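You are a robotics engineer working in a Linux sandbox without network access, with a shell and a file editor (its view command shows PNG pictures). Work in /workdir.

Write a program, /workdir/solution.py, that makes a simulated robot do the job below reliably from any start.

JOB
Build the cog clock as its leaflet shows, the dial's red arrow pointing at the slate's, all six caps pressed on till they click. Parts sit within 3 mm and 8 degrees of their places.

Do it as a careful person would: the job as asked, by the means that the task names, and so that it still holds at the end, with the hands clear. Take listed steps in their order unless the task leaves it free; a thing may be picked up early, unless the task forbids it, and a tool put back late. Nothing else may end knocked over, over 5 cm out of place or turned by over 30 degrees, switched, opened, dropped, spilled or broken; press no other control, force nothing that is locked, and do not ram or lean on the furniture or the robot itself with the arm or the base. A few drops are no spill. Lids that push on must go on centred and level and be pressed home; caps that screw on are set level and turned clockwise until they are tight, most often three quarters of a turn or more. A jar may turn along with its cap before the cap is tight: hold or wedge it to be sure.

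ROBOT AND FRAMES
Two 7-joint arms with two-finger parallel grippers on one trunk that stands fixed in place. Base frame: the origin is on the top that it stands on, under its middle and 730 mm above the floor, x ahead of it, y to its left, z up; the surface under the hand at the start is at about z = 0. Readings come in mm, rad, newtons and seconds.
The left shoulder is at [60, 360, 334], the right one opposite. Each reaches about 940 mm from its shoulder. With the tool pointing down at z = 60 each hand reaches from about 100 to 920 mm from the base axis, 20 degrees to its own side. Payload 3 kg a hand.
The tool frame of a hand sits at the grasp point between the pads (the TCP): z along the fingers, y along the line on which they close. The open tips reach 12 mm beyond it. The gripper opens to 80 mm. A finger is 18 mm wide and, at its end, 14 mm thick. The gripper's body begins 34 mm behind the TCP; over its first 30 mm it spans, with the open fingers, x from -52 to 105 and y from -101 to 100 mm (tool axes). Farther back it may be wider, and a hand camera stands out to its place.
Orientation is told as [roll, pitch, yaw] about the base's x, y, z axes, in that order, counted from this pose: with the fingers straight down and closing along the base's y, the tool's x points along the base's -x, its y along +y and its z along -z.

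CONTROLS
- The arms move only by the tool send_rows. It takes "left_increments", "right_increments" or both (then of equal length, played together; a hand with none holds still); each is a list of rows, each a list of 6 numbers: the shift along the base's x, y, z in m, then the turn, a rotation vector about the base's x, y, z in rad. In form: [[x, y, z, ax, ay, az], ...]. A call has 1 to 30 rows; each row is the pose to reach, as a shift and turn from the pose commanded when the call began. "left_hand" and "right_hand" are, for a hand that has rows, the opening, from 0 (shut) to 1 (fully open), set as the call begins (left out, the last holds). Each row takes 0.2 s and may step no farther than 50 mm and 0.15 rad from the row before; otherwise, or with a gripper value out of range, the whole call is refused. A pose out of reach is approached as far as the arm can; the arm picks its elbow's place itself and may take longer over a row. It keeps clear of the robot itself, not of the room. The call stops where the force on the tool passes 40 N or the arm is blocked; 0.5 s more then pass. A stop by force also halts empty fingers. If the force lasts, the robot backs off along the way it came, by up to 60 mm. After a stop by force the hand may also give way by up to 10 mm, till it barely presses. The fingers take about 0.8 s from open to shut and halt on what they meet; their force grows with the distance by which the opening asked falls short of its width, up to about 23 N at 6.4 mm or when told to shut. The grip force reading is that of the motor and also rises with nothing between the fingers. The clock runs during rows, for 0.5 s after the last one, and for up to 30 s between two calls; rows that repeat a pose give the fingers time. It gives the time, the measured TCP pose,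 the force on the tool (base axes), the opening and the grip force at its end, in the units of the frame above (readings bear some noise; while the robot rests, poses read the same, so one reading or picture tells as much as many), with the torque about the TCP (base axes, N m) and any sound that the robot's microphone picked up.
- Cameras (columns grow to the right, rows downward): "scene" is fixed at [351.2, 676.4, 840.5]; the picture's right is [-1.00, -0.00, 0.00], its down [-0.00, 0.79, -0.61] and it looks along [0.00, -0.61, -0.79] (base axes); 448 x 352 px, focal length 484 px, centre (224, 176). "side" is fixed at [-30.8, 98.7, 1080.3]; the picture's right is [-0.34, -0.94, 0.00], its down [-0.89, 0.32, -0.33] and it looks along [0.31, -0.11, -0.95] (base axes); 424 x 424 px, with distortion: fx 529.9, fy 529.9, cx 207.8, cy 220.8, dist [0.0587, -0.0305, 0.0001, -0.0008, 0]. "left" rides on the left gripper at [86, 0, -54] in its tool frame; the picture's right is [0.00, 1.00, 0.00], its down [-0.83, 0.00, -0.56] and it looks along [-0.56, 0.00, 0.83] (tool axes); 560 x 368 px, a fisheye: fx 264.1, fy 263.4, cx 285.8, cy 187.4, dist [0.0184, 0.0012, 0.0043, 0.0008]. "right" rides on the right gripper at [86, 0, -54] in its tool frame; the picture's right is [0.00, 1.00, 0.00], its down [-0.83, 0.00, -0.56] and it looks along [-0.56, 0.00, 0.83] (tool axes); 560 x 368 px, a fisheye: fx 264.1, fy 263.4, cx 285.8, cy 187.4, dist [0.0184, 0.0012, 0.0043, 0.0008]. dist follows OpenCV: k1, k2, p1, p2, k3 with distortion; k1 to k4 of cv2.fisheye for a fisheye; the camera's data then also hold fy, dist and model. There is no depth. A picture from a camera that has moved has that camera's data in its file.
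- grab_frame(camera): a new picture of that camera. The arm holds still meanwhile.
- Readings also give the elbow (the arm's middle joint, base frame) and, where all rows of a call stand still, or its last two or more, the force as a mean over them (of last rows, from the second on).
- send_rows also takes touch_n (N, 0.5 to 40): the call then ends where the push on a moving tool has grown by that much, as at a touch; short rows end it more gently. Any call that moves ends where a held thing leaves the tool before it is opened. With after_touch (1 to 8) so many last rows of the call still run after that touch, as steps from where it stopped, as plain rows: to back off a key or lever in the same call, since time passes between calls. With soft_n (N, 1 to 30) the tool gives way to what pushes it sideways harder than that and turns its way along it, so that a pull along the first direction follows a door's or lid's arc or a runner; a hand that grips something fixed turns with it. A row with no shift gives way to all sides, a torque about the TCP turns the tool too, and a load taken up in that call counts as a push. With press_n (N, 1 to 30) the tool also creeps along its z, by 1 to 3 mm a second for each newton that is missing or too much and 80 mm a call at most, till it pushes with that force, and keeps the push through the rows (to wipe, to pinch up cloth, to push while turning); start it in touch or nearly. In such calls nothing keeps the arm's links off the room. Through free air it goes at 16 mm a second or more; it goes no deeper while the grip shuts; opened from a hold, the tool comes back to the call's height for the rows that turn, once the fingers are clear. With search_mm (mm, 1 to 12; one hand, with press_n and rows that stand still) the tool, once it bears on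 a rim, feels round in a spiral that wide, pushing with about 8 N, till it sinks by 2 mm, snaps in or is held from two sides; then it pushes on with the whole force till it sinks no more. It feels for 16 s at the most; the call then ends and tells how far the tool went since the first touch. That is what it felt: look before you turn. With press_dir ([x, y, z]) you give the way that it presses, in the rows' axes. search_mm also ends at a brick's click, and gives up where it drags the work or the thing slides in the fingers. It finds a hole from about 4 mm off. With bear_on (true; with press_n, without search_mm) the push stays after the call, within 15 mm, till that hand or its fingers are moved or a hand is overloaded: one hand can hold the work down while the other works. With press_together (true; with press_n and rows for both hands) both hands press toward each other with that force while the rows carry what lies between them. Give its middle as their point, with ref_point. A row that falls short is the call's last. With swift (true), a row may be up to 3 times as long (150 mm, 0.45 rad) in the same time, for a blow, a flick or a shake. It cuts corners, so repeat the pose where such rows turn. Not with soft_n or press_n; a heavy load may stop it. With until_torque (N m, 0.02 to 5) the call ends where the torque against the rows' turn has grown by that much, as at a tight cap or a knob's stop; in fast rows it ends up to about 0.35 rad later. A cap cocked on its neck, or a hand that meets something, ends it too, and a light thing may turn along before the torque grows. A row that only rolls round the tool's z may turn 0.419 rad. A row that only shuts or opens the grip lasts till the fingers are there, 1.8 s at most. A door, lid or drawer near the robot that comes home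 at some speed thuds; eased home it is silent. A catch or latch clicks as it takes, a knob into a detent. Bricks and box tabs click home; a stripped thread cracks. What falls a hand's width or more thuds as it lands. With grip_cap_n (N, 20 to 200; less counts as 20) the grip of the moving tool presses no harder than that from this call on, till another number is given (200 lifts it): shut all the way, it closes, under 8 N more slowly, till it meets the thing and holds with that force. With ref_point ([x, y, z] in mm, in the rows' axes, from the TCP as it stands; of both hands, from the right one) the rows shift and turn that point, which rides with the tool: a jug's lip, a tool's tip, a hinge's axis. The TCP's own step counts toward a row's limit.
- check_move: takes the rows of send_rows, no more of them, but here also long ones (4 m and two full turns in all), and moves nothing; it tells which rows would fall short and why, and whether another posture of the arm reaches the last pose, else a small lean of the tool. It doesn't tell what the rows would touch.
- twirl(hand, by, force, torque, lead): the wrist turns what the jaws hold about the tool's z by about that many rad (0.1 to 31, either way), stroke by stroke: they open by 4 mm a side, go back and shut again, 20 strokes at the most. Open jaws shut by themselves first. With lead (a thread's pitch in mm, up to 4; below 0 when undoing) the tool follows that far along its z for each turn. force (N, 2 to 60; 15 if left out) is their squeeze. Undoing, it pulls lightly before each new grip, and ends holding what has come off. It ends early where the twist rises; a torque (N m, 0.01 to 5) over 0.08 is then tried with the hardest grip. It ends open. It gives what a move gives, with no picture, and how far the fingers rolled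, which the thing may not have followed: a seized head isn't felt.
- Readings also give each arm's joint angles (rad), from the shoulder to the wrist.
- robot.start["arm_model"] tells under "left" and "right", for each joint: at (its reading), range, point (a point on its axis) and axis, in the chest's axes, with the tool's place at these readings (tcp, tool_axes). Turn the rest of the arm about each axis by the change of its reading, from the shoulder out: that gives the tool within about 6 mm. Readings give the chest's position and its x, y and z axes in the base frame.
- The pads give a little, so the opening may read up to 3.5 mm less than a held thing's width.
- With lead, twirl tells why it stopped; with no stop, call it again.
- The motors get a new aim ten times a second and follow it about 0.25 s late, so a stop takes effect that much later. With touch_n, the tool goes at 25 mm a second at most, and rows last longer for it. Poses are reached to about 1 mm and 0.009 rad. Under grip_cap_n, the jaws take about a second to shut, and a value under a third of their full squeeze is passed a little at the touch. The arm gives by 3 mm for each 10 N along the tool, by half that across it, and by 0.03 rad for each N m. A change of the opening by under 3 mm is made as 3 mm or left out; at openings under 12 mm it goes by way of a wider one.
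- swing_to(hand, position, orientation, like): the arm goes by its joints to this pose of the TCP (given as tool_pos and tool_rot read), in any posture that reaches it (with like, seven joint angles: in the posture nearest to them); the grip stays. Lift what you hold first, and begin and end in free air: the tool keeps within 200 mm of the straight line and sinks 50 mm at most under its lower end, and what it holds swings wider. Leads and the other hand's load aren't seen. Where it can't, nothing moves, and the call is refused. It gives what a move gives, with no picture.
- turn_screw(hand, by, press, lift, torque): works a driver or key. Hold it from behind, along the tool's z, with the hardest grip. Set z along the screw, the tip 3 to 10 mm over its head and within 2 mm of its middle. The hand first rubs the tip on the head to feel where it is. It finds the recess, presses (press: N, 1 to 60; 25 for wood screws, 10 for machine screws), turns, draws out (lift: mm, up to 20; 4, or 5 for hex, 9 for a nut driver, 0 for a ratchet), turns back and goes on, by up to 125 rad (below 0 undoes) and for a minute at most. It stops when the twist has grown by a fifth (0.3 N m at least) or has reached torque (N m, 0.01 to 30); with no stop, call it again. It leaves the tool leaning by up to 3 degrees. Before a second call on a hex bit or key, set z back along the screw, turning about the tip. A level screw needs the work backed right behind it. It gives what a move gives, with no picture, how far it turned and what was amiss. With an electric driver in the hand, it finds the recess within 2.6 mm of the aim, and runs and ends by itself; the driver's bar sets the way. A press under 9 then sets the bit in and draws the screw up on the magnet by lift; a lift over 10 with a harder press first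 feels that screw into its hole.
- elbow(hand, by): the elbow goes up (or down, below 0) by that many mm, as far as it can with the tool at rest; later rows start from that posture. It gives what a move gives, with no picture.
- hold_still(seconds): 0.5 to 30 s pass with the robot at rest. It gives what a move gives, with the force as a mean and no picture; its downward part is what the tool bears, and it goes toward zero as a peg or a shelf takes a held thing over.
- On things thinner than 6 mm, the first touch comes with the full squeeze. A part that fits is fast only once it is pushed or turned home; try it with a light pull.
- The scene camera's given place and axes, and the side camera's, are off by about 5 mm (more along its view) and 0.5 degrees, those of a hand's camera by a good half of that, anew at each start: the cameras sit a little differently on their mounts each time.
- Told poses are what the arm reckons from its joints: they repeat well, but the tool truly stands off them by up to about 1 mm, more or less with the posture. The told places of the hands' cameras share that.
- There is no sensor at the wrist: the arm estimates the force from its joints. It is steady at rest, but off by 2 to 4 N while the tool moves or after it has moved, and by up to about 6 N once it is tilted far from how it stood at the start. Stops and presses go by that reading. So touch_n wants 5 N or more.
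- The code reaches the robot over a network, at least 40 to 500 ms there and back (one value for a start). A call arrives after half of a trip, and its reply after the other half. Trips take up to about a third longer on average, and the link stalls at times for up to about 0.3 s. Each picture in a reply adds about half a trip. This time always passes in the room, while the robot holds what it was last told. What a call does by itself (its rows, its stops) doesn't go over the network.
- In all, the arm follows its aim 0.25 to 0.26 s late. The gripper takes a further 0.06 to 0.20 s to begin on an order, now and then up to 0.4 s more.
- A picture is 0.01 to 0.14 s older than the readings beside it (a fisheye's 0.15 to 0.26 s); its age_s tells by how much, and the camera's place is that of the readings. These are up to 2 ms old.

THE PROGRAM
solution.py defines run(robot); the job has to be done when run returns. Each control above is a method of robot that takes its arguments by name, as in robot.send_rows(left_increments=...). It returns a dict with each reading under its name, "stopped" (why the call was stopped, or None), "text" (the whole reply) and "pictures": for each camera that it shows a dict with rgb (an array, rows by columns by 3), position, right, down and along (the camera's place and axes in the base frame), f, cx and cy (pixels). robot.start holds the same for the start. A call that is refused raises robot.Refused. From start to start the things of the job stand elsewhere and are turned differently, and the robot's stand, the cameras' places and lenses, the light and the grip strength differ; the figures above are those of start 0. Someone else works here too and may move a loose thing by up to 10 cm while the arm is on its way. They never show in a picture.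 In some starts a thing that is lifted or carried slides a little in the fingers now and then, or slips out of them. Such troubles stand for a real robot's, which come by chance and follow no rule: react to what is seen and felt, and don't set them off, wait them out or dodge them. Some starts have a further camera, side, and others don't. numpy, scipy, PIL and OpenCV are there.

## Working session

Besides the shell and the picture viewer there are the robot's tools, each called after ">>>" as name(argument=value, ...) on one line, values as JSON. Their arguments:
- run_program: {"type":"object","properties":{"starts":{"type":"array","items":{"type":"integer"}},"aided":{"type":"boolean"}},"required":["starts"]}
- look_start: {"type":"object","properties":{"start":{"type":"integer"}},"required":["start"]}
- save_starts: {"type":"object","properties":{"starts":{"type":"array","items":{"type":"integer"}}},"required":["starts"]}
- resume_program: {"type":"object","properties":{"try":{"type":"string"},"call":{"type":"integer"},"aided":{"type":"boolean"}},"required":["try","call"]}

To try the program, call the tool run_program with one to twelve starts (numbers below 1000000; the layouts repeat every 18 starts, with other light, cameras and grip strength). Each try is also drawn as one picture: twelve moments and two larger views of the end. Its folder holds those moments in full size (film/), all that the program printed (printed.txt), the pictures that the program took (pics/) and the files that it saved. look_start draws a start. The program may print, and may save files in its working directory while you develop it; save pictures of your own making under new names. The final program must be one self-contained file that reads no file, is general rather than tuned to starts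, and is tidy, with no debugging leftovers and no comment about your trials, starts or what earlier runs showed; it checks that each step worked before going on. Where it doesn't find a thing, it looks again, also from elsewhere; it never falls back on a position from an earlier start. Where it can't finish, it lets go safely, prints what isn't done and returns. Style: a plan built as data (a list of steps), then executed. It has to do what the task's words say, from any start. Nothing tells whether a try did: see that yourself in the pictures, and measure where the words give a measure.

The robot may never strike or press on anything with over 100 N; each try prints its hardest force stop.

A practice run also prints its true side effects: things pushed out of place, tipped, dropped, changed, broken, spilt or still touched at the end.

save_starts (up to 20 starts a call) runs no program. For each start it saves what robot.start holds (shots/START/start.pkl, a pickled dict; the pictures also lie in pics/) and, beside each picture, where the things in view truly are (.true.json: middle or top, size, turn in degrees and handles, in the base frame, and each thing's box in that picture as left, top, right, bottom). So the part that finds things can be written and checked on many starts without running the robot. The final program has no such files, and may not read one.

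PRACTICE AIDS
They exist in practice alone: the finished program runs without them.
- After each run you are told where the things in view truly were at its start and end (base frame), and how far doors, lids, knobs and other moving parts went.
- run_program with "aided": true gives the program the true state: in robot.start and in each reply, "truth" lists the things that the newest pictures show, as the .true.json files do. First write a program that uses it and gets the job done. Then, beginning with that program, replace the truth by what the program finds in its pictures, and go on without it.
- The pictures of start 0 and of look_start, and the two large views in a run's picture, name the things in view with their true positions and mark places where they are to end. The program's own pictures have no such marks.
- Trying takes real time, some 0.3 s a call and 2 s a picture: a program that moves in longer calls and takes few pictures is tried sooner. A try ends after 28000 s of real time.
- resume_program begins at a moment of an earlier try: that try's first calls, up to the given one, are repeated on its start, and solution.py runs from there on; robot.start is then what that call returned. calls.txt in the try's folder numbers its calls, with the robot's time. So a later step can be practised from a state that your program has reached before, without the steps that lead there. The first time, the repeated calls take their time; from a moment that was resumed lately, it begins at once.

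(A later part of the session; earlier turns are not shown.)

```bash
cd /workdir && cat dev/src/50_scene.py dev/src/60_room.py
```

```text
# ---------------------------------------------------------------- finding things

LEAFLET_LEAN, LEAFLET_TOP = 63.0, 270.0
POST = [(solid, Pose()) for solid in [Shape().prism(circle(52, 12), 0, 60).solids[0],
                                      Solid.box([-130, -34, 60], [78, 34, 145]), Solid.box([-28, -28, 60], [28, 28, 600])]]
PEDESTALS = [(Shape().prism(outline, 0, top).solids[0], Pose([60, y, 0])) for y in (360, -360) for outline, top in [
    (circle(70, 12), 420), ([(-160, -62), (5, -94), (25, -60), (25, 60), (5, 94), (-160, 62)], 22),
    ([(-150, -58), (0, -70), (0, 70), (-150, 58)], 120)]]
ROBOT_BLOCKERS = POST + PEDESTALS


class Grid:
    """A level raster of cells about a pose."""

    def __init__(self, frame, low, high, cell):
        self.frame, self.cell = frame, cell
        self.xs, self.ys = (np.arange(a, b, cell) for a, b in zip(low, high))
        self.points = frame @ np.dstack([*np.meshgrid(self.xs, self.ys, indexing="ij"), np.zeros((len(self.xs), len(self.ys)))])

    def at_height(self, z):
        return self.points * [1, 1, 0] + np.multiply.outer(z, Z)

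    def near(self, point, radius):
        return level_distance(self.points, point) < radius


def rectified(view, points):
    """The tint and light that a view shows at points, and a weight that grows with its sharpness there."""
    pixels, offset = view.project(points), view.pose.pos - points
    sharpness = np.maximum(2e4 * offset[..., 2] / np.linalg.norm(offset, axis=-1) ** 3, 0)
    seen = (sample(np.float32(view.unhidden()), pixels) > 0.99) & view.in_frame(pixels)
    return sample(np.float32(np.dstack([view.tint, view.light])), pixels), seen * sharpness ** 4


def blend(layers):
    """The weighted mean of layers of values; 0 where none has weight."""
    total = sum(weight for _, weight in layers)[..., None] + 1e-20
    return sum(np.atleast_3d(values) * weight[..., None] for values, weight in layers) / total


def standing_out(colours, usable, step):
    """How each cell differs from those around it. Edges that run along the raster, as the board's do, don't count."""
    known, contrasts = np.where(usable[..., None], colours, np.float32(np.nan)), []
    for axis in (0, 1):
        row = np.sort(np.stack([np.roll(known, k * step, axis) for k in range(-5, 6)], axis=-1))
        middle = np.maximum(np.isfinite(row).sum(axis=-1, keepdims=True) - 1, 0) // 2
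        change = np.nan_to_num(known - np.take_along_axis(row, middle, -1)[..., 0])
        contrasts.append(np.dstack([change[..., :2] / 0.085, change[..., 2] / np.where(change[..., 2] > 0, 0.25, 0.7)]))
    first = np.linalg.norm(contrasts[0], axis=2) < np.linalg.norm(contrasts[1], axis=2)
    return np.clip(np.where(first[..., None], *contrasts), -3, 3)


def rim_match(kind, tint, usable, cell):
    """For each cell of a raster: how well the rim of a wheel or dial around it shows, with none of its colour beyond."""
    size = int(55 / cell)
    r = cell * np.hypot(*np.ogrid[-size:size + 1, -size:size + 1]) - kind.reach
    ring, halo = np.abs(r + 5) < 2, np.abs(r - 5) < 2
    kernel = np.float32(ring / ring.sum() - 0.8 * halo / halo.sum())
    return np.max([cv2.filter2D(np.float32(usable * colour.likeness(tint)), -1, kernel) for colour in kind.faces], axis=0)


def arrow_redness(slate, views):
    """How red the views show the reddest spot about where the arrow of a slate at this pose would be."""
    points = Grid(slate, (-14, 58), (15, 80), 1.0).points
    return cv2.blur(np.float32(blend([rectified(view, points) for view in views])[..., 0]), (5, 5)).max()


def largest(mask):
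    _, labels, stats, _ = cv2.connectedComponentsWithStats(np.uint8(mask))
    return labels == 1 + stats[1:, cv2.CC_STAT_AREA].argmax() if len(stats) > 1 else mask


def rectangle_distance(pose, half, points):
    """How far points lie outside a level rectangle; below 0 inside it."""
    beyond = np.abs((pose.inv @ points)[..., :2]) - half
    return np.linalg.norm(np.maximum(beyond, 0), axis=-1) + np.minimum(beyond.max(axis=-1), 0)


@dataclass(eq=False)
class Spot:
    """Something that has not been seen from close by: the kinds that it may be, the room it takes, and how far off it may lie."""
    kinds: list
    middle: np.ndarray
    hull: np.ndarray
    weight: float
    spread: int = 10


@dataclass(eq=False)
class Part:
    """A part whose kind and pose are known."""
    kind: Kind
    pose: Pose
    weight = 1.0

    @property
    def kinds(self):
        return [self.kind]

    @property
    def middle(self):
        return self.pose @ self.kind.core

    @property
    def hull(self):
        return self.pose @ self.kind.hull

    @property
    def overturned(self):
        """Whether it is a wheel or dial that stands on its hub."""
        return self.kind in DISCS and self.pose.tilt > 90

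    def carried(self, by):
        return Part(self.kind, by @ self.pose)

    def head_up(self):
        """A spacer is alike at both ends, so the upper one counts as its head."""
        flipped = self.kind.family == "spacer" and self.pose.tilt > 90
        return Part(self.kind, self.pose.turned(turn(self.pose.rot[:, 0], 180), self.middle)) if flipped else self


class Scene:
    """What is known of the board, the slate, the surroundings and the parts."""

    def __init__(self, views):
        self.loose, self.seated, self.slate, self.stale = [], [], None, False
        self.find_board(views)
        self.find_surroundings(views)

    @property
    def built(self):
        return [part.carried(self.slate) for part in self.seated]

    def pins_near(self, point, radius):
        """The tops of the pins that stand within the radius of a point, as seen from above."""
        return [top for top in self.slate @ list(PINS.values()) if level_distance(top, point) < radius]

    def ledge(self, top):
        """Where a part would come to rest on the pin that has this top."""
        parts = [*self.built, *(thing for thing in self.loose if isinstance(thing, Part))]
        heights = [part.hull[:, 2].max() for part in parts if level_distance(part.middle, top) < 4]
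        return [*top[:2], max(heights, default=SLATE_TOP)]

    def stack(self, pin):
        """The parts that are seated on a pin, from the bottom up."""
        return [part for part in self.seated if level_distance(part.pose.pos, PINS[pin]) < 1]

    def unseated(self, kinds):
        return [kind for kind in kinds if sum(part.kind is kind for part in self.seated) < kind.count]

    def find_board(self, views):
        grid = Grid(Pose(), (-100, -800), (800, 800), 2.5)
        layers = [rectified(view, grid.at_height(BOARD_TOP)) for view in views]
        share = blend([(np.linalg.norm(colours[..., :2], axis=2) < 0.09, weight) for colours, weight in layers])
        mask = largest(cv2.morphologyEx(np.uint8(share[..., 0] > 0.5), cv2.MORPH_OPEN, np.ones((7, 7))))
        if mask.sum() * grid.cell ** 2 < 5e4:
            raise Trouble("the board is not in sight")
        centre, size, degrees = cv2.minAreaRect(np.float32(grid.points[mask][:, :2]))
        self.board, self.board_half = Pose([*centre, BOARD_TOP], turn(Z, wrap(degrees, 90))), np.sort(size) / 2
        for axis, sign in [(0, -1), (0, 1), (1, -1), (1, 1)] * 2:
            self.fit_board_side(views, axis, sign)
        beside = (self.board_distance(grid.points) > 15) & (self.board_distance(grid.points) < 70)
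        self.table_tint = np.median(blend(layers)[beside & (sum(weight for _, weight in layers) > 0)][:, :2], axis=0)

    def fit_board_side(self, views, axis, sign):
        out, side = sign * np.eye(3)[axis], Shape(6.0)
        middle, along = out * self.board_half[axis], np.eye(3)[1 - axis] * self.board_half[1 - axis]
        side.edge(middle - along, middle + along, Z, out, Shape.SMOOTH)
        ways = freedom([10 * self.board.rot @ out], [2 * Z][axis:])
        moved = self.board.inv @ Fit(side, self.board, views, ways, ROBOT_BLOCKERS).refine(6, 4, 3).pose
        outward = (moved @ middle - middle) @ out
        self.board = self.board @ Pose(out * outward / 2, turn(Z, moved.yaw / 2))
        self.board_half[axis] += outward / 2

    def find_surroundings(self, views):
        """Measures how far the table reaches to each side, and where the leaflet stands behind the board."""
        grid = Grid(self.board, (-520, -760), (420, 760), 3.0)
        table = np.zeros(grid.points.shape[:2], bool)
        for view in views:
            green = (np.linalg.norm(view.tint - self.table_tint, axis=2) < 0.08) & view.unhidden()
            pixels = view.project(grid.at_height(0))
            table |= (sample(np.float32(green), pixels) > 0.9) & view.in_frame(pixels)
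        table = cv2.morphologyEx(np.uint8(table), cv2.MORPH_OPEN, np.ones((3, 3))) > 0
        across = grid.ys[table[np.abs(grid.xs) < self.board_half[0]].mean(axis=0) > 0.3]
        along = grid.xs[table[:, np.abs(grid.ys) < self.board_half[1]].mean(axis=1) > 0.15]
        self.table_low, self.table_high = np.array([along.min(), across.min()]), np.array([along.max(), across.max()])
        behind = grid.xs - self.board_half[0]
        hidden = table[(behind > 75) & (behind < 120)].mean(axis=0) < 0.2
        covered = largest(hidden[None] & (np.abs(grid.ys) < self.board_half[1] + 60))[0]
        feet = (table[:, covered] * np.where(behind < 75, grid.xs, 0)[:, None]).max(axis=0) + grid.cell
        slope, foot = siegelslopes(np.maximum(feet, self.board_half[0]), grid.ys[covered])
        self.leaflet = self.board @ Pose([foot, 0, -BOARD_TOP], turn(Z, -np.degrees(np.arctan(slope))))
        self.leaflet_span = grid.ys[covered].min(), grid.ys[covered].max()

    def board_distance(self, points):
        return rectangle_distance(self.board, self.board_half, points)

    def ground(self, points, margin=0.0):
        """The height of the table, the board, the slate or a seated wheel under points."""
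        height = np.where(self.board_distance(points) < margin, BOARD_TOP, 0.0)
        if self.slate is not None:
            height[rectangle_distance(self.slate, SLATE_HALF, points) < margin] = SLATE_TOP
        for kind, foot in [(part.kind, self.slate @ part.pose.pos) for part in self.seated if part.kind in DISCS]:
            over = level_distance(points, foot) < kind.reach + margin
            height[over] = np.maximum(height[over], foot[2] + DISC)
        return height

    def expect(self, part, spread=10):
        """Notes and returns the spot where a part should have come to rest: under the place where it was last."""
        drop = Z * (self.ground(part.middle[None])[0] - part.hull[:, 2].min())
        self.loose.append(Spot([part.kind], part.middle + drop, part.hull + drop, 2.0, spread))
        return self.loose[-1]

    def suspect(self, tips):
        """Notes, as spots of no weight, that something unseen may lie under each of the finger tips."""
        self.loose += [Spot(SMALL, tip - 6 * Z, tip - np.outer((0, 6), Z), 0.0, 14) for tip in tips]

    def blockers(self, places=None):
        """What may hide the edges of a part: the ground, the robot, and the seated parts or those at the given places."""
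        found = [(Solid.box([*-self.board_half + 1, -BOARD_TOP], [*self.board_half - 1, -1]), self.board), *ROBOT_BLOCKERS]
        if self.slate is not None:
            found.append((Solid.box([*-SLATE_HALF + 3, -12], [*SLATE_HALF - 3, -1]), self.slate))
        places = self.seated if places is None else places
        return found + [(solid, self.slate @ place.pose) for place in places for solid in place.kind.shape.solids]

    def find_slate(self, views):
        """Finds the slate anywhere on the board. Tells whether it was found."""
        grid = Grid(self.board, -self.board_half - 160, self.board_half + 160, 3.0)
        layers = [rectified(view, grid.at_height(SLATE_TOP)) for view in views]
        bluish = [(np.where((colours[..., 1] > 0.05) & (colours[..., 0] < -0.1), 1, -1), weight) for colours, weight in layers]
        image = np.float32(blend(bluish)[..., 0])
        patch, tries = Grid(Pose(), (-150, -150), (151, 151), grid.cell), []
        for degrees in range(0, 180, 3):
            distance = rectangle_distance(Pose(rot=turn(Z, degrees)), SLATE_HALF, patch.points)
            score = cv2.filter2D(image, -1, np.float32(-np.sign(distance) * (distance > -25) * (distance < 12)))
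            tries.append((score.max(), degrees, grid.at_height(SLATE_TOP).reshape(-1, 3)[score.argmax()]))
        _, degrees, centre = max(tries, key=lambda t: t[0])
        poses = [Pose(centre, self.board.rot @ turn(Z, degrees + half)) for half in (0, 180)]
        merits = [arrow_redness(pose, views) + (self.slate is not None and pose.near(self.slate, 300, 90)) for pose in poses]
        fit = Fit(SLATE, poses[np.argmax(merits)], views, FLAT, play=1).refine(8, 6, 4, 3, 3).judge()
        if fit.share > 0.28:
            self.slate = fit.pose
        return fit.share > 0.28

    def open_ground(self, points):
        """Which points lie on the table or the board, clear of the slate, the leaflet and the robot."""
        local, paper = (self.board.inv @ points)[..., :2], self.leaflet.inv @ points
        clear = np.all((local > self.table_low + 8) & (local < self.table_high - 8), axis=-1)
        beside = np.maximum(self.leaflet_span[0] - paper[..., 1], paper[..., 1] - self.leaflet_span[1])
        clear &= (paper[..., 0] < -3) | (beside > 10 + paper[..., 0])
        clear &= rectangle_distance(self.slate, SLATE_HALF, points) > 3
        for solid, pose in ROBOT_BLOCKERS:
            clear &= solid.distance(pose.inv @ points) > 2
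        return clear

    def spots(self, views, grid):
        """Places in the grid where something lies, each with the kinds of part that it may be."""
        points = grid.at_height(self.ground(grid.points) + 5)
        free, found = self.open_ground(points), []
        layers = [rectified(view, points) for view in views]
        tint = blend(layers)[..., :2]
        for kind in sorted(self.unseated(DISCS), key=lambda kind: -rim_match(kind, tint, free, grid.cell).max()):
            match = rim_match(kind, tint, free, grid.cell)
            centre = points.reshape(-1, 3)[match.argmax()]
            if match.max() > 0.3:
                found.append(Spot([kind], centre, kind.hull + centre - 5 * Z, 1.0))
                free &= ~grid.near(centre, kind.reach + 8)
        step = round(8 / grid.cell)
        contrast = blend([(standing_out(colours, free & (weight > 0), step), weight) for colours, weight in layers])
        strength = np.linalg.norm(contrast, axis=2) * free
        count, labels = cv2.connectedComponents(np.uint8(strength > 0.8))
        for label in range(1, count):
            blob = labels == label
            if blob.sum() * grid.cell ** 2 > 40 and strength[blob].max() > 1.1:
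                core = blob & (strength >= np.median(strength[blob]))
                ruled_out = BLACK if contrast[core][:, 2].mean() > -0.3 else PEARL
                likeness = [kind.colour.likeness(tint[core]).mean() * (kind.colour is not ruled_out) for kind in SMALL]
                if max(likeness) > 0.15:
                    kinds, cells = [kind for kind, like in zip(SMALL, likeness) if like > 0.7 * max(likeness)], points[blob]
                    hull = np.vstack([cells[::2] + Z * (z - 5) for z in np.arange(max(kind.height for kind in kinds), 0, -8)])
                    weight = max(likeness) * min(1, len(cells) * grid.cell ** 2 / 150)
                    found.append(Spot(kinds, points[core].mean(axis=0), hull, weight))
        return found


# ---------------------------------------------------------------- keeping clear

ALOFT = 160.0
OPENING = 27
SLACK = 0.02
GATES = {side: Pose([410, 200 * sign, 230], TOOL_DOWN) for side, sign in SIDES.items()}
PARKED = {side: Pose([340, 390 * sign, 430], TOOL_DOWN) for side, sign in SIDES.items()}


def hand_boxes(opening, berth=0.0):
    """The fingers and the body of the hand, the body widened by the berth."""
    return np.array(finger_boxes(opening) + [(low - berth * (X + Y), high + berth * (X + Y)) for low, high in BODY_BOXES])


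def boxes_gaps(boxes, points):
    """How far each point lies outside all of the boxes."""
    beyond = np.maximum(boxes[:, 0] - points[:, None], points[:, None] - boxes[:, 1])
    return (np.linalg.norm(np.maximum(beyond, 0), axis=-1) + np.minimum(beyond.max(axis=-1), 0)).min(axis=1)


def box_points(boxes, spacing):
    """Points along the edges of boxes."""
    points = []
    for low, high in boxes:
        lattice = np.array(list(product(*(np.linspace(a, b, int((b - a) / spacing) + 2) for a, b in zip(low, high)))))
        points.append(lattice[((lattice == low) | (lattice == high)).sum(axis=1) >= 2])
    return np.vstack(points)


@cache
def hand_points(opening):
    return box_points(hand_boxes(opening), 45)


def placed(poses, points):
    """The points as each of the poses carries them."""
    return np.einsum("nij,kj->nki", [pose.rot for pose in poses], points) + np.array([pose.pos for pose in poses])[:, None]


def solids_gap(solids, points):
    return np.min([solid.distance(pose.inv @ points) for solid, pose in solids], axis=0)


def outline_points(pose, half):
    corners = np.c_[half * [[1, 1], [-1, 1], [-1, -1], [1, -1]], [0] * 4]
    sides = zip(corners, np.roll(corners, 1, axis=0))
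    return pose @ np.vstack([np.linspace(a, b, int(np.linalg.norm(b - a) / 6)) for a, b in sides])


class Room:
    """What a hand has to keep clear of: the ground, walls and leaflet, and things as points with margins."""

    def __init__(self, scene, aim=None, ignored=None):
        self.ground, self.pins_near = scene.ground, scene.pins_near
        face = np.array([-np.sin(np.radians(LEAFLET_LEAN)), 0, np.cos(np.radians(LEAFLET_LEAN))])
        low, high = scene.leaflet_span
        leaflet = Solid([face, Z, -Y, Y], [6 * face, LEAFLET_TOP * Z, (low - 10) * Y, (high + 10) * Y])
        walls = [Solid([Y], [scene.table_low[1] * Y]), Solid([-X], [scene.table_high[0] * X])]
        self.solids = [(leaflet, scene.leaflet)] + [(wall, scene.board) for wall in walls]
        pins = np.vstack([np.linspace([x, y, 0], [x, y, height], height // 4) for x, y, height in PINS.values()])
        clouds = [(outline_points(scene.board, scene.board_half + 1), 0), (outline_points(scene.slate, SLATE_HALF + 1), 0),
                  (scene.slate @ (pins - 2.5 * Z), 2.5), *((part.hull, 0) for part in scene.built),
                  *((thing.hull, 0 if thing is aim else 1.5) for thing in scene.loose if thing is not ignored)]
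        self.points = np.vstack([points for points, _ in clouds])
        self.margins = np.concatenate([[margin] * len(points) for points, margin in clouds])

    def floor_gaps(self, poses, points):
        """For each pose: how far the points that it carries stay above the ground."""
        points = placed(poses, points)
        return (points[..., 2] - self.ground(points, 1.5)).min(axis=1)

    def depth_gaps(self, poses, part):
        """For each pose: how far the hand stays above the ground and, if the part is on a pin, above the hub under it."""
        lowest = placed(poses, hand_points(OPENING))[..., 2].min(axis=1)
        under = part.hull[:, 2].min() + 1.5 if self.pins_near(part.middle, part.kind.hub) else 0
        return np.minimum(self.floor_gaps(poses, hand_points(OPENING)), lowest - under)

    def wall_gaps(self, poses, balls):
        """For each pose: how far the hand and the arm's balls stay from the walls and the leaflet; fingers may come nearer."""
        hand = (solids_gap(self.solids, placed(poses, hand_points(80))) + 12 * (hand_points(80)[:, 2] > -30)).min(axis=1)
        return np.minimum(hand, (solids_gap(self.solids, balls) - Linkage.RADII).min(axis=1))

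    def arm_gap(self, arm, pose):
        """How far the arm stays from the board and the things, with its hand at the pose."""
        balls = arm.linkage.balls(arm.linkage.solve([pose])[0])[0]
        return np.min(np.minimum(cdist(balls, self.points).min(axis=1), balls[:, 2] - BOARD_TOP) - Linkage.RADII)

    def thing_gap(self, pose, boxes, frame=Pose(), limit=25.0):
        """How far boxes, given in a frame on the tool, stay from the things."""
        points = (pose @ frame).inv @ self.points
        near = np.all((points > boxes[:, 0].min(axis=0) - limit) & (points < boxes[:, 1].max(axis=0) + limit), axis=1)
        return (boxes_gaps(boxes, points[near]) - self.margins[near]).min(initial=limit)

    def gap(self, poses, opening, load=None):
        """How far the hand, and the load in it, stay from the ground and the things in all of these poses."""
        boxes = hand_boxes(opening, 4)
        gaps = [self.floor_gaps(poses, hand_points(opening)).min()] + [self.thing_gap(pose, boxes) for pose in poses]
        if load:
            box = np.array([[load.kind.hull.min(axis=0), load.kind.hull.max(axis=0)]])
            gaps += [self.floor_gaps(poses, load.hull[::5]).min()] + [self.thing_gap(pose, box, load.pose) for pose in poses]
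        return min(gaps)

    def clear_way(self, poses, opening, margin, _arm=None):
        """The poses if the hand keeps the margin in all of them, else None."""
        return poses if all(self.gap([pose], opening) > margin for pose in reversed(poses)) else None

    def can_slide(self, part, shift):
        """Whether a small part can slide so far and come no nearer to a thing or an edge."""
        gaps = cdist(np.linspace(part.middle, part.middle + shift, 21)[:, :2], self.points[:, :2]).min(axis=1)
        return gaps.min() >= min(gaps[0] - 0.5, part.kind.hub + 6)

    def space_at(self, point):
        """A measure of how well a hand gets at a part there: by its distance from things and edges, and from what is tall."""
        near = level_distance(self.points, point).min()
        return min(near, 28) + 0.2 * min(solids_gap(ROBOT_BLOCKERS + self.solids, point), 150)

    def passable(self, arm, way):
        """Whether the hand and its load keep well clear of the ground and the things on this way."""
        return self.gap([way[0], *in_steps(way[0], way, 12, 6)], round(arm.opening), arm.load) > 8


def berth_gaps(points):
    """How far points of a hand stay outside the berth that the robot keeps round its pedestals."""
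    kept = np.interp(points[..., 2], (10, 45, 150, 200), (88, 101, 101, 90))
    return np.hypot(points[..., 0] - 60, np.abs(points[..., 1]) - 360) - kept


def body_gaps(arm, poses, postures):
    """For each pose: how much room the hand and the arm have to spare from the post, the pedestals and the other shoulder.

    The post is drawn too large, so a lack counts less there.
    """
    hand, balls = placed(poses, hand_points(OPENING)), arm.linkage.balls(postures)
    points, radii = np.hstack([hand, balls]), np.r_[[0] * hand.shape[1], Linkage.RADII]
    other = arm.linkage.points[0] * [1, -1, 1]
    shoulder = np.linalg.norm(np.maximum(np.abs(points - other) - 70 * Y, 0), axis=2) - 58 - radii - 14
    post = solids_gap(POST, points) - radii - 14
    return np.hstack([shoulder, np.maximum(post, 0.3 * post), berth_gaps(hand), 2 * solids_gap(PEDESTALS, hand) - 14,
                      solids_gap(PEDESTALS, balls[:, 4:]) - Linkage.RADII[4:]]).min(axis=1)


def within_reach(arm, room, postures):
    """Whether the arm, passing these postures, keeps its elbow up and stays off its limits, the robot's body and the walls.

    It may leave a tight place, but not go farther into it.
    """
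    poses, slack, swivel = arm.linkage.poses(postures), arm.linkage.slack(postures), np.abs(postures[:, 2])
    body = body_gaps(arm, poses, postures)
    walls = room.wall_gaps(poses, arm.linkage.balls(postures)) if room else [np.inf]
    return (slack.min() >= np.clip(slack[0] - 0.003, 0, SLACK) and swivel.max() < max(0.9, 1.5 * swivel[0])
            and min(body) > min(5, body[0]) - 2 and min(walls) > min(6, walls[0]) - 2)


def strain(arm, room, poses):
    """For each pose: a cost that grows as the arm nears its limits, a straight wrist, the robot or the walls; infinite past them.

    Reaching round behind the post costs, too.
    """
    postures, slack = arm.linkage.solve(poses)
    body, walls = body_gaps(arm, poses, postures), room.wall_gaps(poses, arm.linkage.balls(postures))
    cost = (np.interp(slack, (0, 0.12, 0.28), (100, 19, 0)) + np.interp(postures[:, 5], (0.2, 0.45), (15, 0))
            + np.interp(body, (-8, 4, 20), (100, 16, 0)) + np.interp(postures[:, 0], (1.5, 1.7), (0, 100))
            + np.maximum(30 - walls, 0))
    return np.where((slack > SLACK) & (body > -8) & (walls > 8), cost, np.inf)


def between(*postures):
    """The postures passed while the joints go evenly from one to the next."""
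    return np.vstack([np.linspace(a, b, int(np.abs(b - a).max() / 0.1) + 2) for a, b in zip(postures, postures[1:])])


def crossings(arm, goal):
    """Ways to the goal as the joints would swing: directly, with both ends drawn away from the robot, and by the middle."""
    leave, enter = (pose.shifted(X * max(0, np.interp(pose.pos[1] * SIDES[arm.side], (130, 300), (300, 380)) - pose.pos[0]))
                    for pose in (arm.aim, goal))
    end, first, last, middle = arm.linkage.solve([goal, leave, enter, Pose([400, 100 * SIDES[arm.side], 220], TOOL_DOWN)])[0]
    first[6] = arm.posture[6] + wrap(first[6] - arm.posture[6], 2 * np.pi)
    middle[6] = (first[6] + last[6]) / 2
    routes = [(arm.aim, [arm.posture, end], goal), (leave, [first, last], enter), (leave, [first, middle, last], enter)]
    for start, via, finish in routes:
        yield [arm.aim, *in_steps(arm.aim, [start, *arm.linkage.poses(between(*via))[1:-1], finish, goal], 50, 10)]


def low_ways(arm, room, goal, then):
    """Free ways to the goal and on, each as low as it can be: up to some height, by a ramp or straight, across, and down."""
    for across, (rise, slope) in product(crossings(arm, goal), ((15, 0.5), (15, 100), (0, 0.3))):
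        run = np.cumsum([0] + [level_distance(a.pos, b.pos) for a, b in zip(across, across[1:])])
        line = np.linspace(arm.aim.pos[2], goal.pos[2], len(across))
        ceiling = np.minimum(line[0] + rise + slope * (run + 3), line[-1] + 15 + max(slope, 0.5) * (run[-1] - run + 3))
        for floor in [0] + [height for height in (50, 70, 90, 110, 130, 160, 200, 260) if height > line.min()]:
            way = [Pose([*pose.pos[:2], z], pose.rot) for pose, z in zip(across, np.minimum(np.maximum(line, floor), ceiling))]
            if room is None or room.passable(arm, way):
                if within_reach(arm, room, arm.linkage.track(arm.posture, in_steps(arm.aim, [*way, goal, *then], 40, 10))):
                    yield way
                    break


def ways_up(arm, room, pose, posture):
    """Free ways from the pose and posture up to where the arm can swing to its gate, each with the posture that it ends in.

    Last come those that leave it to the robot to get round its own post, unless the elbow could meet a wall meanwhile.
    """
    climb, roundabout = max(ALOFT - pose.pos[2], 0), []
    tops = [pose.shifted(share * (GATES[arm.side].pos - pose.pos) * (X + Y) + climb * Z) for share in (0, 0.2, 0.4, 0.6, 0.8)]
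    costs, gate = strain(arm, room, tops) + 2 * np.arange(len(tops)), arm.linkage.solve([GATES[arm.side]])[0][0]
    for i, rise in product(np.argsort(costs), (15, 45, ALOFT, 0)):
        start, corner = (pose.shifted(min(height, rise, climb) * Z) for height in (15, ALOFT))
        way = [start, *in_steps(start, [corner, tops[i]], 40, 10)]
        if np.isfinite(costs[i]) and (i or rise == 15):
            postures = arm.linkage.track(posture, way)
            if within_reach(arm, room, postures) and room.passable(arm, way):
                if within_reach(arm, room, between(postures[-1], gate)):
                    yield way, postures[-1]
                else:
                    roundabout.append((way, postures[-1]))
    if solids_gap(room.solids, arm.linkage.points[1]) > Linkage.ELBOW_REACH:
        yield from roundabout
```

```bash
cd /workdir && cat dev/src/75_handler.py dev/src/90_plan.py
```

```text
# ---------------------------------------------------------------- finding, taking and putting down

# Places on the slate about which a lost part is sought.
SLATE_PLACES = [*product((0, -56, 56), (-28, 28)), *product((-84, -28, 28, 84), (-56, 0, 56))]


class Handler(Robot):
    """Finds loose parts, takes them up and puts them down elsewhere."""

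    def __init__(self, robot):
        super().__init__(robot)
        self.pushed_from, self.put_at, self.mishaps = [], [], {}
        self.slate_tour = cycle(SLATE_PLACES)

    def recurs(self, mishap, place):
        """Notes a mishap. Tells whether the last one of its sort happened at the same place."""
        last, self.mishaps[mishap] = self.mishaps.get(mishap, np.inf), place
        return np.linalg.norm(last - place) < 5

    def take_stock(self):
        views = self.survey() + (self.corner_looks() if self.scene else [])
        self.scene = scene = self.scene or Scene(views)
        if not scene.find_slate(views) and not scene.slate:
            self.scene = None
            raise Trouble("the slate is not in sight")
        scene.stale = False
        on_slate = [thing for thing in scene.loose if rectangle_distance(scene.slate, SLATE_HALF, thing.middle) < 0]
        scene.loose = on_slate + scene.spots(views, Grid(scene.board, scene.table_low, scene.table_high, 2.0))

    def examine(self, spot, kinds):
        """Looks at a spot from two sides, and notes the part that is there or that none is.

        A part that barely shows, or lies at the fringe of the search, is sought again about its place, with a further look.
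        """
        views = self.look_at(spot.middle, CLOSE_BY)
        views += self.look_at(spot.middle, CLOSE_BY, views) if views else []
        net, part = recognise(self.scene, kinds, spot, views) if views else (0, None)
        if part and (net < 15 or level_distance(part.middle, spot.middle) > spot.spread - 3):
            views += self.look_at(part.middle, CLOSE_BY, views)
            net, part = recognise(self.scene, kinds, replace(spot, middle=part.middle, spread=10), views)
        self.scene.loose.remove(spot)
        if net <= 0:
            return None
        apart = [level_distance(part.hull, thing.middle).min() > 4 for thing in self.scene.loose]
        self.scene.loose = [*compress(self.scene.loose, apart), part]
        return part

    def find(self, kind):
        """A part of this kind: among what is known, after a new survey, at every other spot, or on the slate."""
        for round_ in range(3):
            if not self.scene or self.scene.stale or round_:
                self.take_stock()
            near = self.busy.aim.pos if self.busy else self.scene.slate.pos
            likeliest = sorted(self.scene.loose, key=lambda thing: np.linalg.norm(thing.middle - near) - 1000 * thing.weight)
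            for thing in sorted(likeliest, key=lambda thing: isinstance(thing, Spot)):
                if thing in self.scene.loose and (kind in thing.kinds or round_ == 2):
                    part = thing if isinstance(thing, Part) else self.examine(thing, list(dict.fromkeys([kind, *thing.kinds])))
                    if part and part.kind is kind:
                        return part
        for x, y in islice(self.slate_tour, len(SLATE_PLACES)):
            if part := self.examine(self.scene.expect(Part(kind, self.scene.slate @ Pose([x, y, 0])), spread=34), [kind]):
                return part
        raise Stuck(f"no {kind.name} is to be found")

    def grasps_to_shift(self, part, grips):
        """Options of taking the part by these grips so that it can be put down elsewhere.

        Where the hand can't get over a small part, the fingers open wide, and one of them sweeps it to the middle.
        A part that lies askew to that sweep tends to roll out of the fingers.
        """
        def plan(poses, _arm):
            for pose in poses:
                opening = opening_for(part, pose)
                hand = pose @ hand_points(opening)
                apart = solids_gap(ROBOT_BLOCKERS, hand).min() > 2 and (opening == OPENING or berth_gaps(hand).min() > 3.5)
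                if (apart and room.clear_way(way_in(pose), opening, 1)
                        and all(rest.gap([pose], narrower) > 1 for narrower in range(OPENING, opening, 13))):
                    return way_in(pose)
            return None

        room, rest = Room(self.scene, part), Room(self.scene, ignored=part)
        hemmed_in = part.kind in SMALL and solids_gap(ROBOT_BLOCKERS, part.middle) < 120
        for choices in filter(None, grips(room, part, 5 if hemmed_in else 15)):
            for offset in OFFSETS if hemmed_in else [0]:
                ranked = sorted(choices, key=lambda choice: choice[0] + bool(offset) * choice[1].pos[2])[:10]
                sweep = offset * ranked[0][1].rot[:, 1]
                poses = [pose.shifted(sweep) for _, pose in ranked if not (offset and topples(pose, part))]
                if poses and rest.can_slide(part, sweep):
                    drift = abs(sweep @ part.pose.axis) * np.linalg.norm(np.cross(unit(sweep), part.pose.axis))
                    yield ranked[0][0] + 5 * abs(offset) ** 0.5 + 10 * drift, poses[0], partial(plan, poses)

    def take(self, part, options):
        """Takes the part up by the best of the options. Returns the arm that holds it, or None if none will do."""
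        arm, way = self.go_to_best(list(options), self.arms)
        if not arm:
            return None
        kind, scene, opening = part.kind, self.scene, opening_for(part, way[-1])
        arm.grip(opening)
        looks = kind.tinged if scene.pins_near(part.middle, kind.hub) else kind
        fit = part_fit(looks, part.pose, [arm.look()], freedom([3 * X, 3 * Y, Z], [2 * Z]), scene.blockers(), play=0)
        fit.seek(4).refine(3, 2, 2).judge()
        self.debug_take(arm, part, fit)
        scene.loose.remove(part)
        scene.loose.append(spot := Spot([kind], part.middle, part.hull, 2.0))
        if fit.share > 0.25:
            part = Part(kind, fit.pose)
        elif not self.recurs("unseen", part.middle):
            raise Trouble(f"the {kind.name} does not show where it was")
        amended = [pose.shifted((part.middle - spot.middle) * (X + Y)) for pose in way]
        way = amended if arm.reaches(amended) else way
        arm.move(way[:1])
        if not any(arm.move(way[-1:], stride=4, touch_n=8) or arm.pose.near(way[-1], 1.5, 3) for _ in range(2)):
            if self.recurs("blocked", part.middle):
                scene.suspect(arm.pose @ np.array([[0, side * (opening / 2 + 7), 12] for side in (-1, 1)]))
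            arm.move(way[:1])
            raise Trouble(f"the fingers met something on their way to the {kind.name}")
        arm.grip(0)
        held = part.carried(arm.pose.inv)
        across = arm.opening > 35 if part.overturned else abs(arm.opening - 2 * kind.hub + 1) < 2
        if not across and (arm.opening < SHUT or abs(held.pose.axis[1]) < 0.1 or kind in DISCS):
            spot.spread = 24
            arm.grip(opening)
            arm.move(way[:1])
            raise Trouble(f"the fingers did not close squarely on the {kind.name}")
        scene.loose = [thing for thing in scene.loose if thing is not spot and thing.weight > 0]
        squared = swing(held.pose.axis, held.pose.axis * (X + Z if across else Y))
        arm.load = Part(kind, held.pose.turned(squared, held.middle).shifted(-held.middle * Y))
        rises = [top[2] + 10 - part.pose.pos[2] for top in scene.pins_near(part.middle, kind.reach)]
        arm.lift(arm.aim.pos[2] + max([25, *rises]))
        return arm

    def free_places(self, kind, near):
        """Points on level ground with room for a part and for the fingers, as (cost, point). Those used lately cost more."""
        scene, room = self.scene, self.room()
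        points = Grid(scene.board, scene.table_low, scene.table_high, 20.0).points.reshape(-1, 3)
        points[:, 2] = scene.ground(points)
        around = points[:, None] + np.c_[circle(kind.reach + 30, 12), np.zeros(12)]
        points = points[np.all(scene.open_ground(around) & (scene.ground(around) == around[..., 2]), axis=1)]
        space = np.array([level_distance(room.points, point).min() for point in points]) - kind.reach
        awkward = np.max([280 - points[:, 0], points[:, 0] - 500, 260 - solids_gap(PEDESTALS, points), 0 * space], axis=0)
        walled, used = 200 - solids_gap(room.solids, points), sum(level_distance(points, at) < 80 for at in self.put_at[-3:])
        costs = (0.02 * np.linalg.norm(points - near, axis=1) + 0.5 * np.maximum(60 - space, 0) + 0.2 * awkward
                 + 0.04 * np.maximum(walled, 0) + 6 * used)
        return [(costs[i], points[i]) for i in np.argsort(costs)[:40] if space[i] > 15]

    def put_aside(self, arm):
        """Puts the load down at a free place, upright if it can be."""
        def plan(end, _arm):
            return room.clear_way([end.shifted(25 * Z), end], opening, 1) if room.arm_gap(arm, end) > 8 else None

        room, load, opening = self.room(), arm.load, round(min(arm.opening + 20, 80))
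        places = self.free_places(load.kind, arm.aim.pos)
        for _, tool in set_downs(load)[:2]:
            ends = [(cost, Pose(point, turn(Z, yaw)) @ tool) for (cost, point), yaw in product(places, range(0, 360, 30))]
            if way := self.go_to_best([(cost, end, partial(plan, end)) for cost, end in ends], [arm])[1]:
                break
        else:
            raise Trouble(f"there is no place to put the {load.kind.name} down")
        arm.sink(way[-1].pos[2] - 0.5, 7, 2.5)
        part = load.carried(arm.pose)
        self.put_at.append(part.middle)
        self.scene.expect(part, spread=12 if part.pose.tilt < 45 else 30)
        arm.let_go(opening)
        arm.move([way_in(arm.aim.shifted(10 * Z), max(35, load.kind.reach + 15))[0]], stride=12)

    def shift(self, part):
        """Puts the part at a free place. Tells whether a hand could get at it."""
        for grips in [rim_holds] if part.overturned else [steady_holds] if part.kind in DISCS else [steady_holds, pinches]:
            if arm := self.take(part, self.grasps_to_shift(part, grips)):
                self.put_aside(arm)
                return True
        return False

    def push(self, part):
        """Pushes a small part out of a tight place, by a stroke not yet tried. Tells whether a hand could get behind it."""
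        def plan(start, end, _arm):
            clear = room.clear_way(way_in(start), 0, 0.5) and rest.clear_way(in_steps(start, [end], 10, 90), 0, 0.5)
            return clear and [way_in(start)[0], start, end]

        room, rest = Room(self.scene, part), Room(self.scene, ignored=part)
        options = [(cost, start, partial(plan, start, end)) for cost, start, end in strokes(rest, part)
                   if not any(start.near(earlier, 6, 20) for earlier in self.pushed_from)]
        arm, way = self.go_to_best(options, self.arms, widest=0)
        if arm:
            above, start, end = way
            self.pushed_from.append(start)
            if arm.move([start], stride=4, touch_n=8) or arm.pose.near(start, 1.5, 3):
                arm.move([end], stride=4, touch_n=12)
            self.scene.loose.remove(part)
            self.scene.expect(part.carried(Pose((arm.pose.pos - start.pos) * (X + Y))), spread=25)
            arm.move([arm.aim.shifted(above.pos - start.pos)], stride=12)
        return bool(arm)

    def clear_away(self, thing):
        """Puts a part, or what lies at a spot, at a free place. Tells whether it is out of the way."""
        part = thing if isinstance(thing, Part) else self.examine(thing, thing.kinds)
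        return not part or self.shift(part)

    def make_room(self, part):
        """Clears away the nearest neighbour of the part that a hand can get at."""
        def distance(thing):
            return np.linalg.norm(thing.hull - part.middle, axis=1).min()

        for thing in sorted(self.scene.loose, key=distance):
            if thing is not part and thing in self.scene.loose and distance(thing) < 140 and self.clear_away(thing):
                return
        raise Stuck(f"no hand can get at the {part.kind.name}")
# ---------------------------------------------------------------- the leaflet's steps

PLAN = [
    Step("big steel wheel", "lower right"),
    Step("big brass wheel", "upper left"),
    Step("tall spacer", "centre"),
    Step("middle spacer", "upper right"),
    Step("short spacer", "left"),
    Step("short spacer", "right"),
    Step("teal wheel", "right"),
    Step("copper wheel", "left"),
    Step("small brass wheel", "upper right"),
    Step("cap", "lower right"),
    Step("cap", "upper left"),
    Step("cap", "left"),
    Step("cap", "right"),
    Step("cap", "upper right"),
    Step("dial", "centre"),
    Step("hour hand", "centre", 57.5),
    Step("minute hand", "centre", -60),
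    Step("cap", "centre"),
]


def run(robot):
    builder = Builder(robot)
    try:
        builder.draw_back()
        for _ in range(2 * len(PLAN)):
            if undone := builder.undone(PLAN):
                builder.carry_out(undone[0])
    except (Stuck, Trouble) as reason:
        print(f"Stopping: {reason}.")
    builder.retire()
    for step in (undone := builder.undone(PLAN)):
        print(f"Not done: the {step.part} on the {step.pin} pin.")
    if not undone:
        print("The clock is built.")
```

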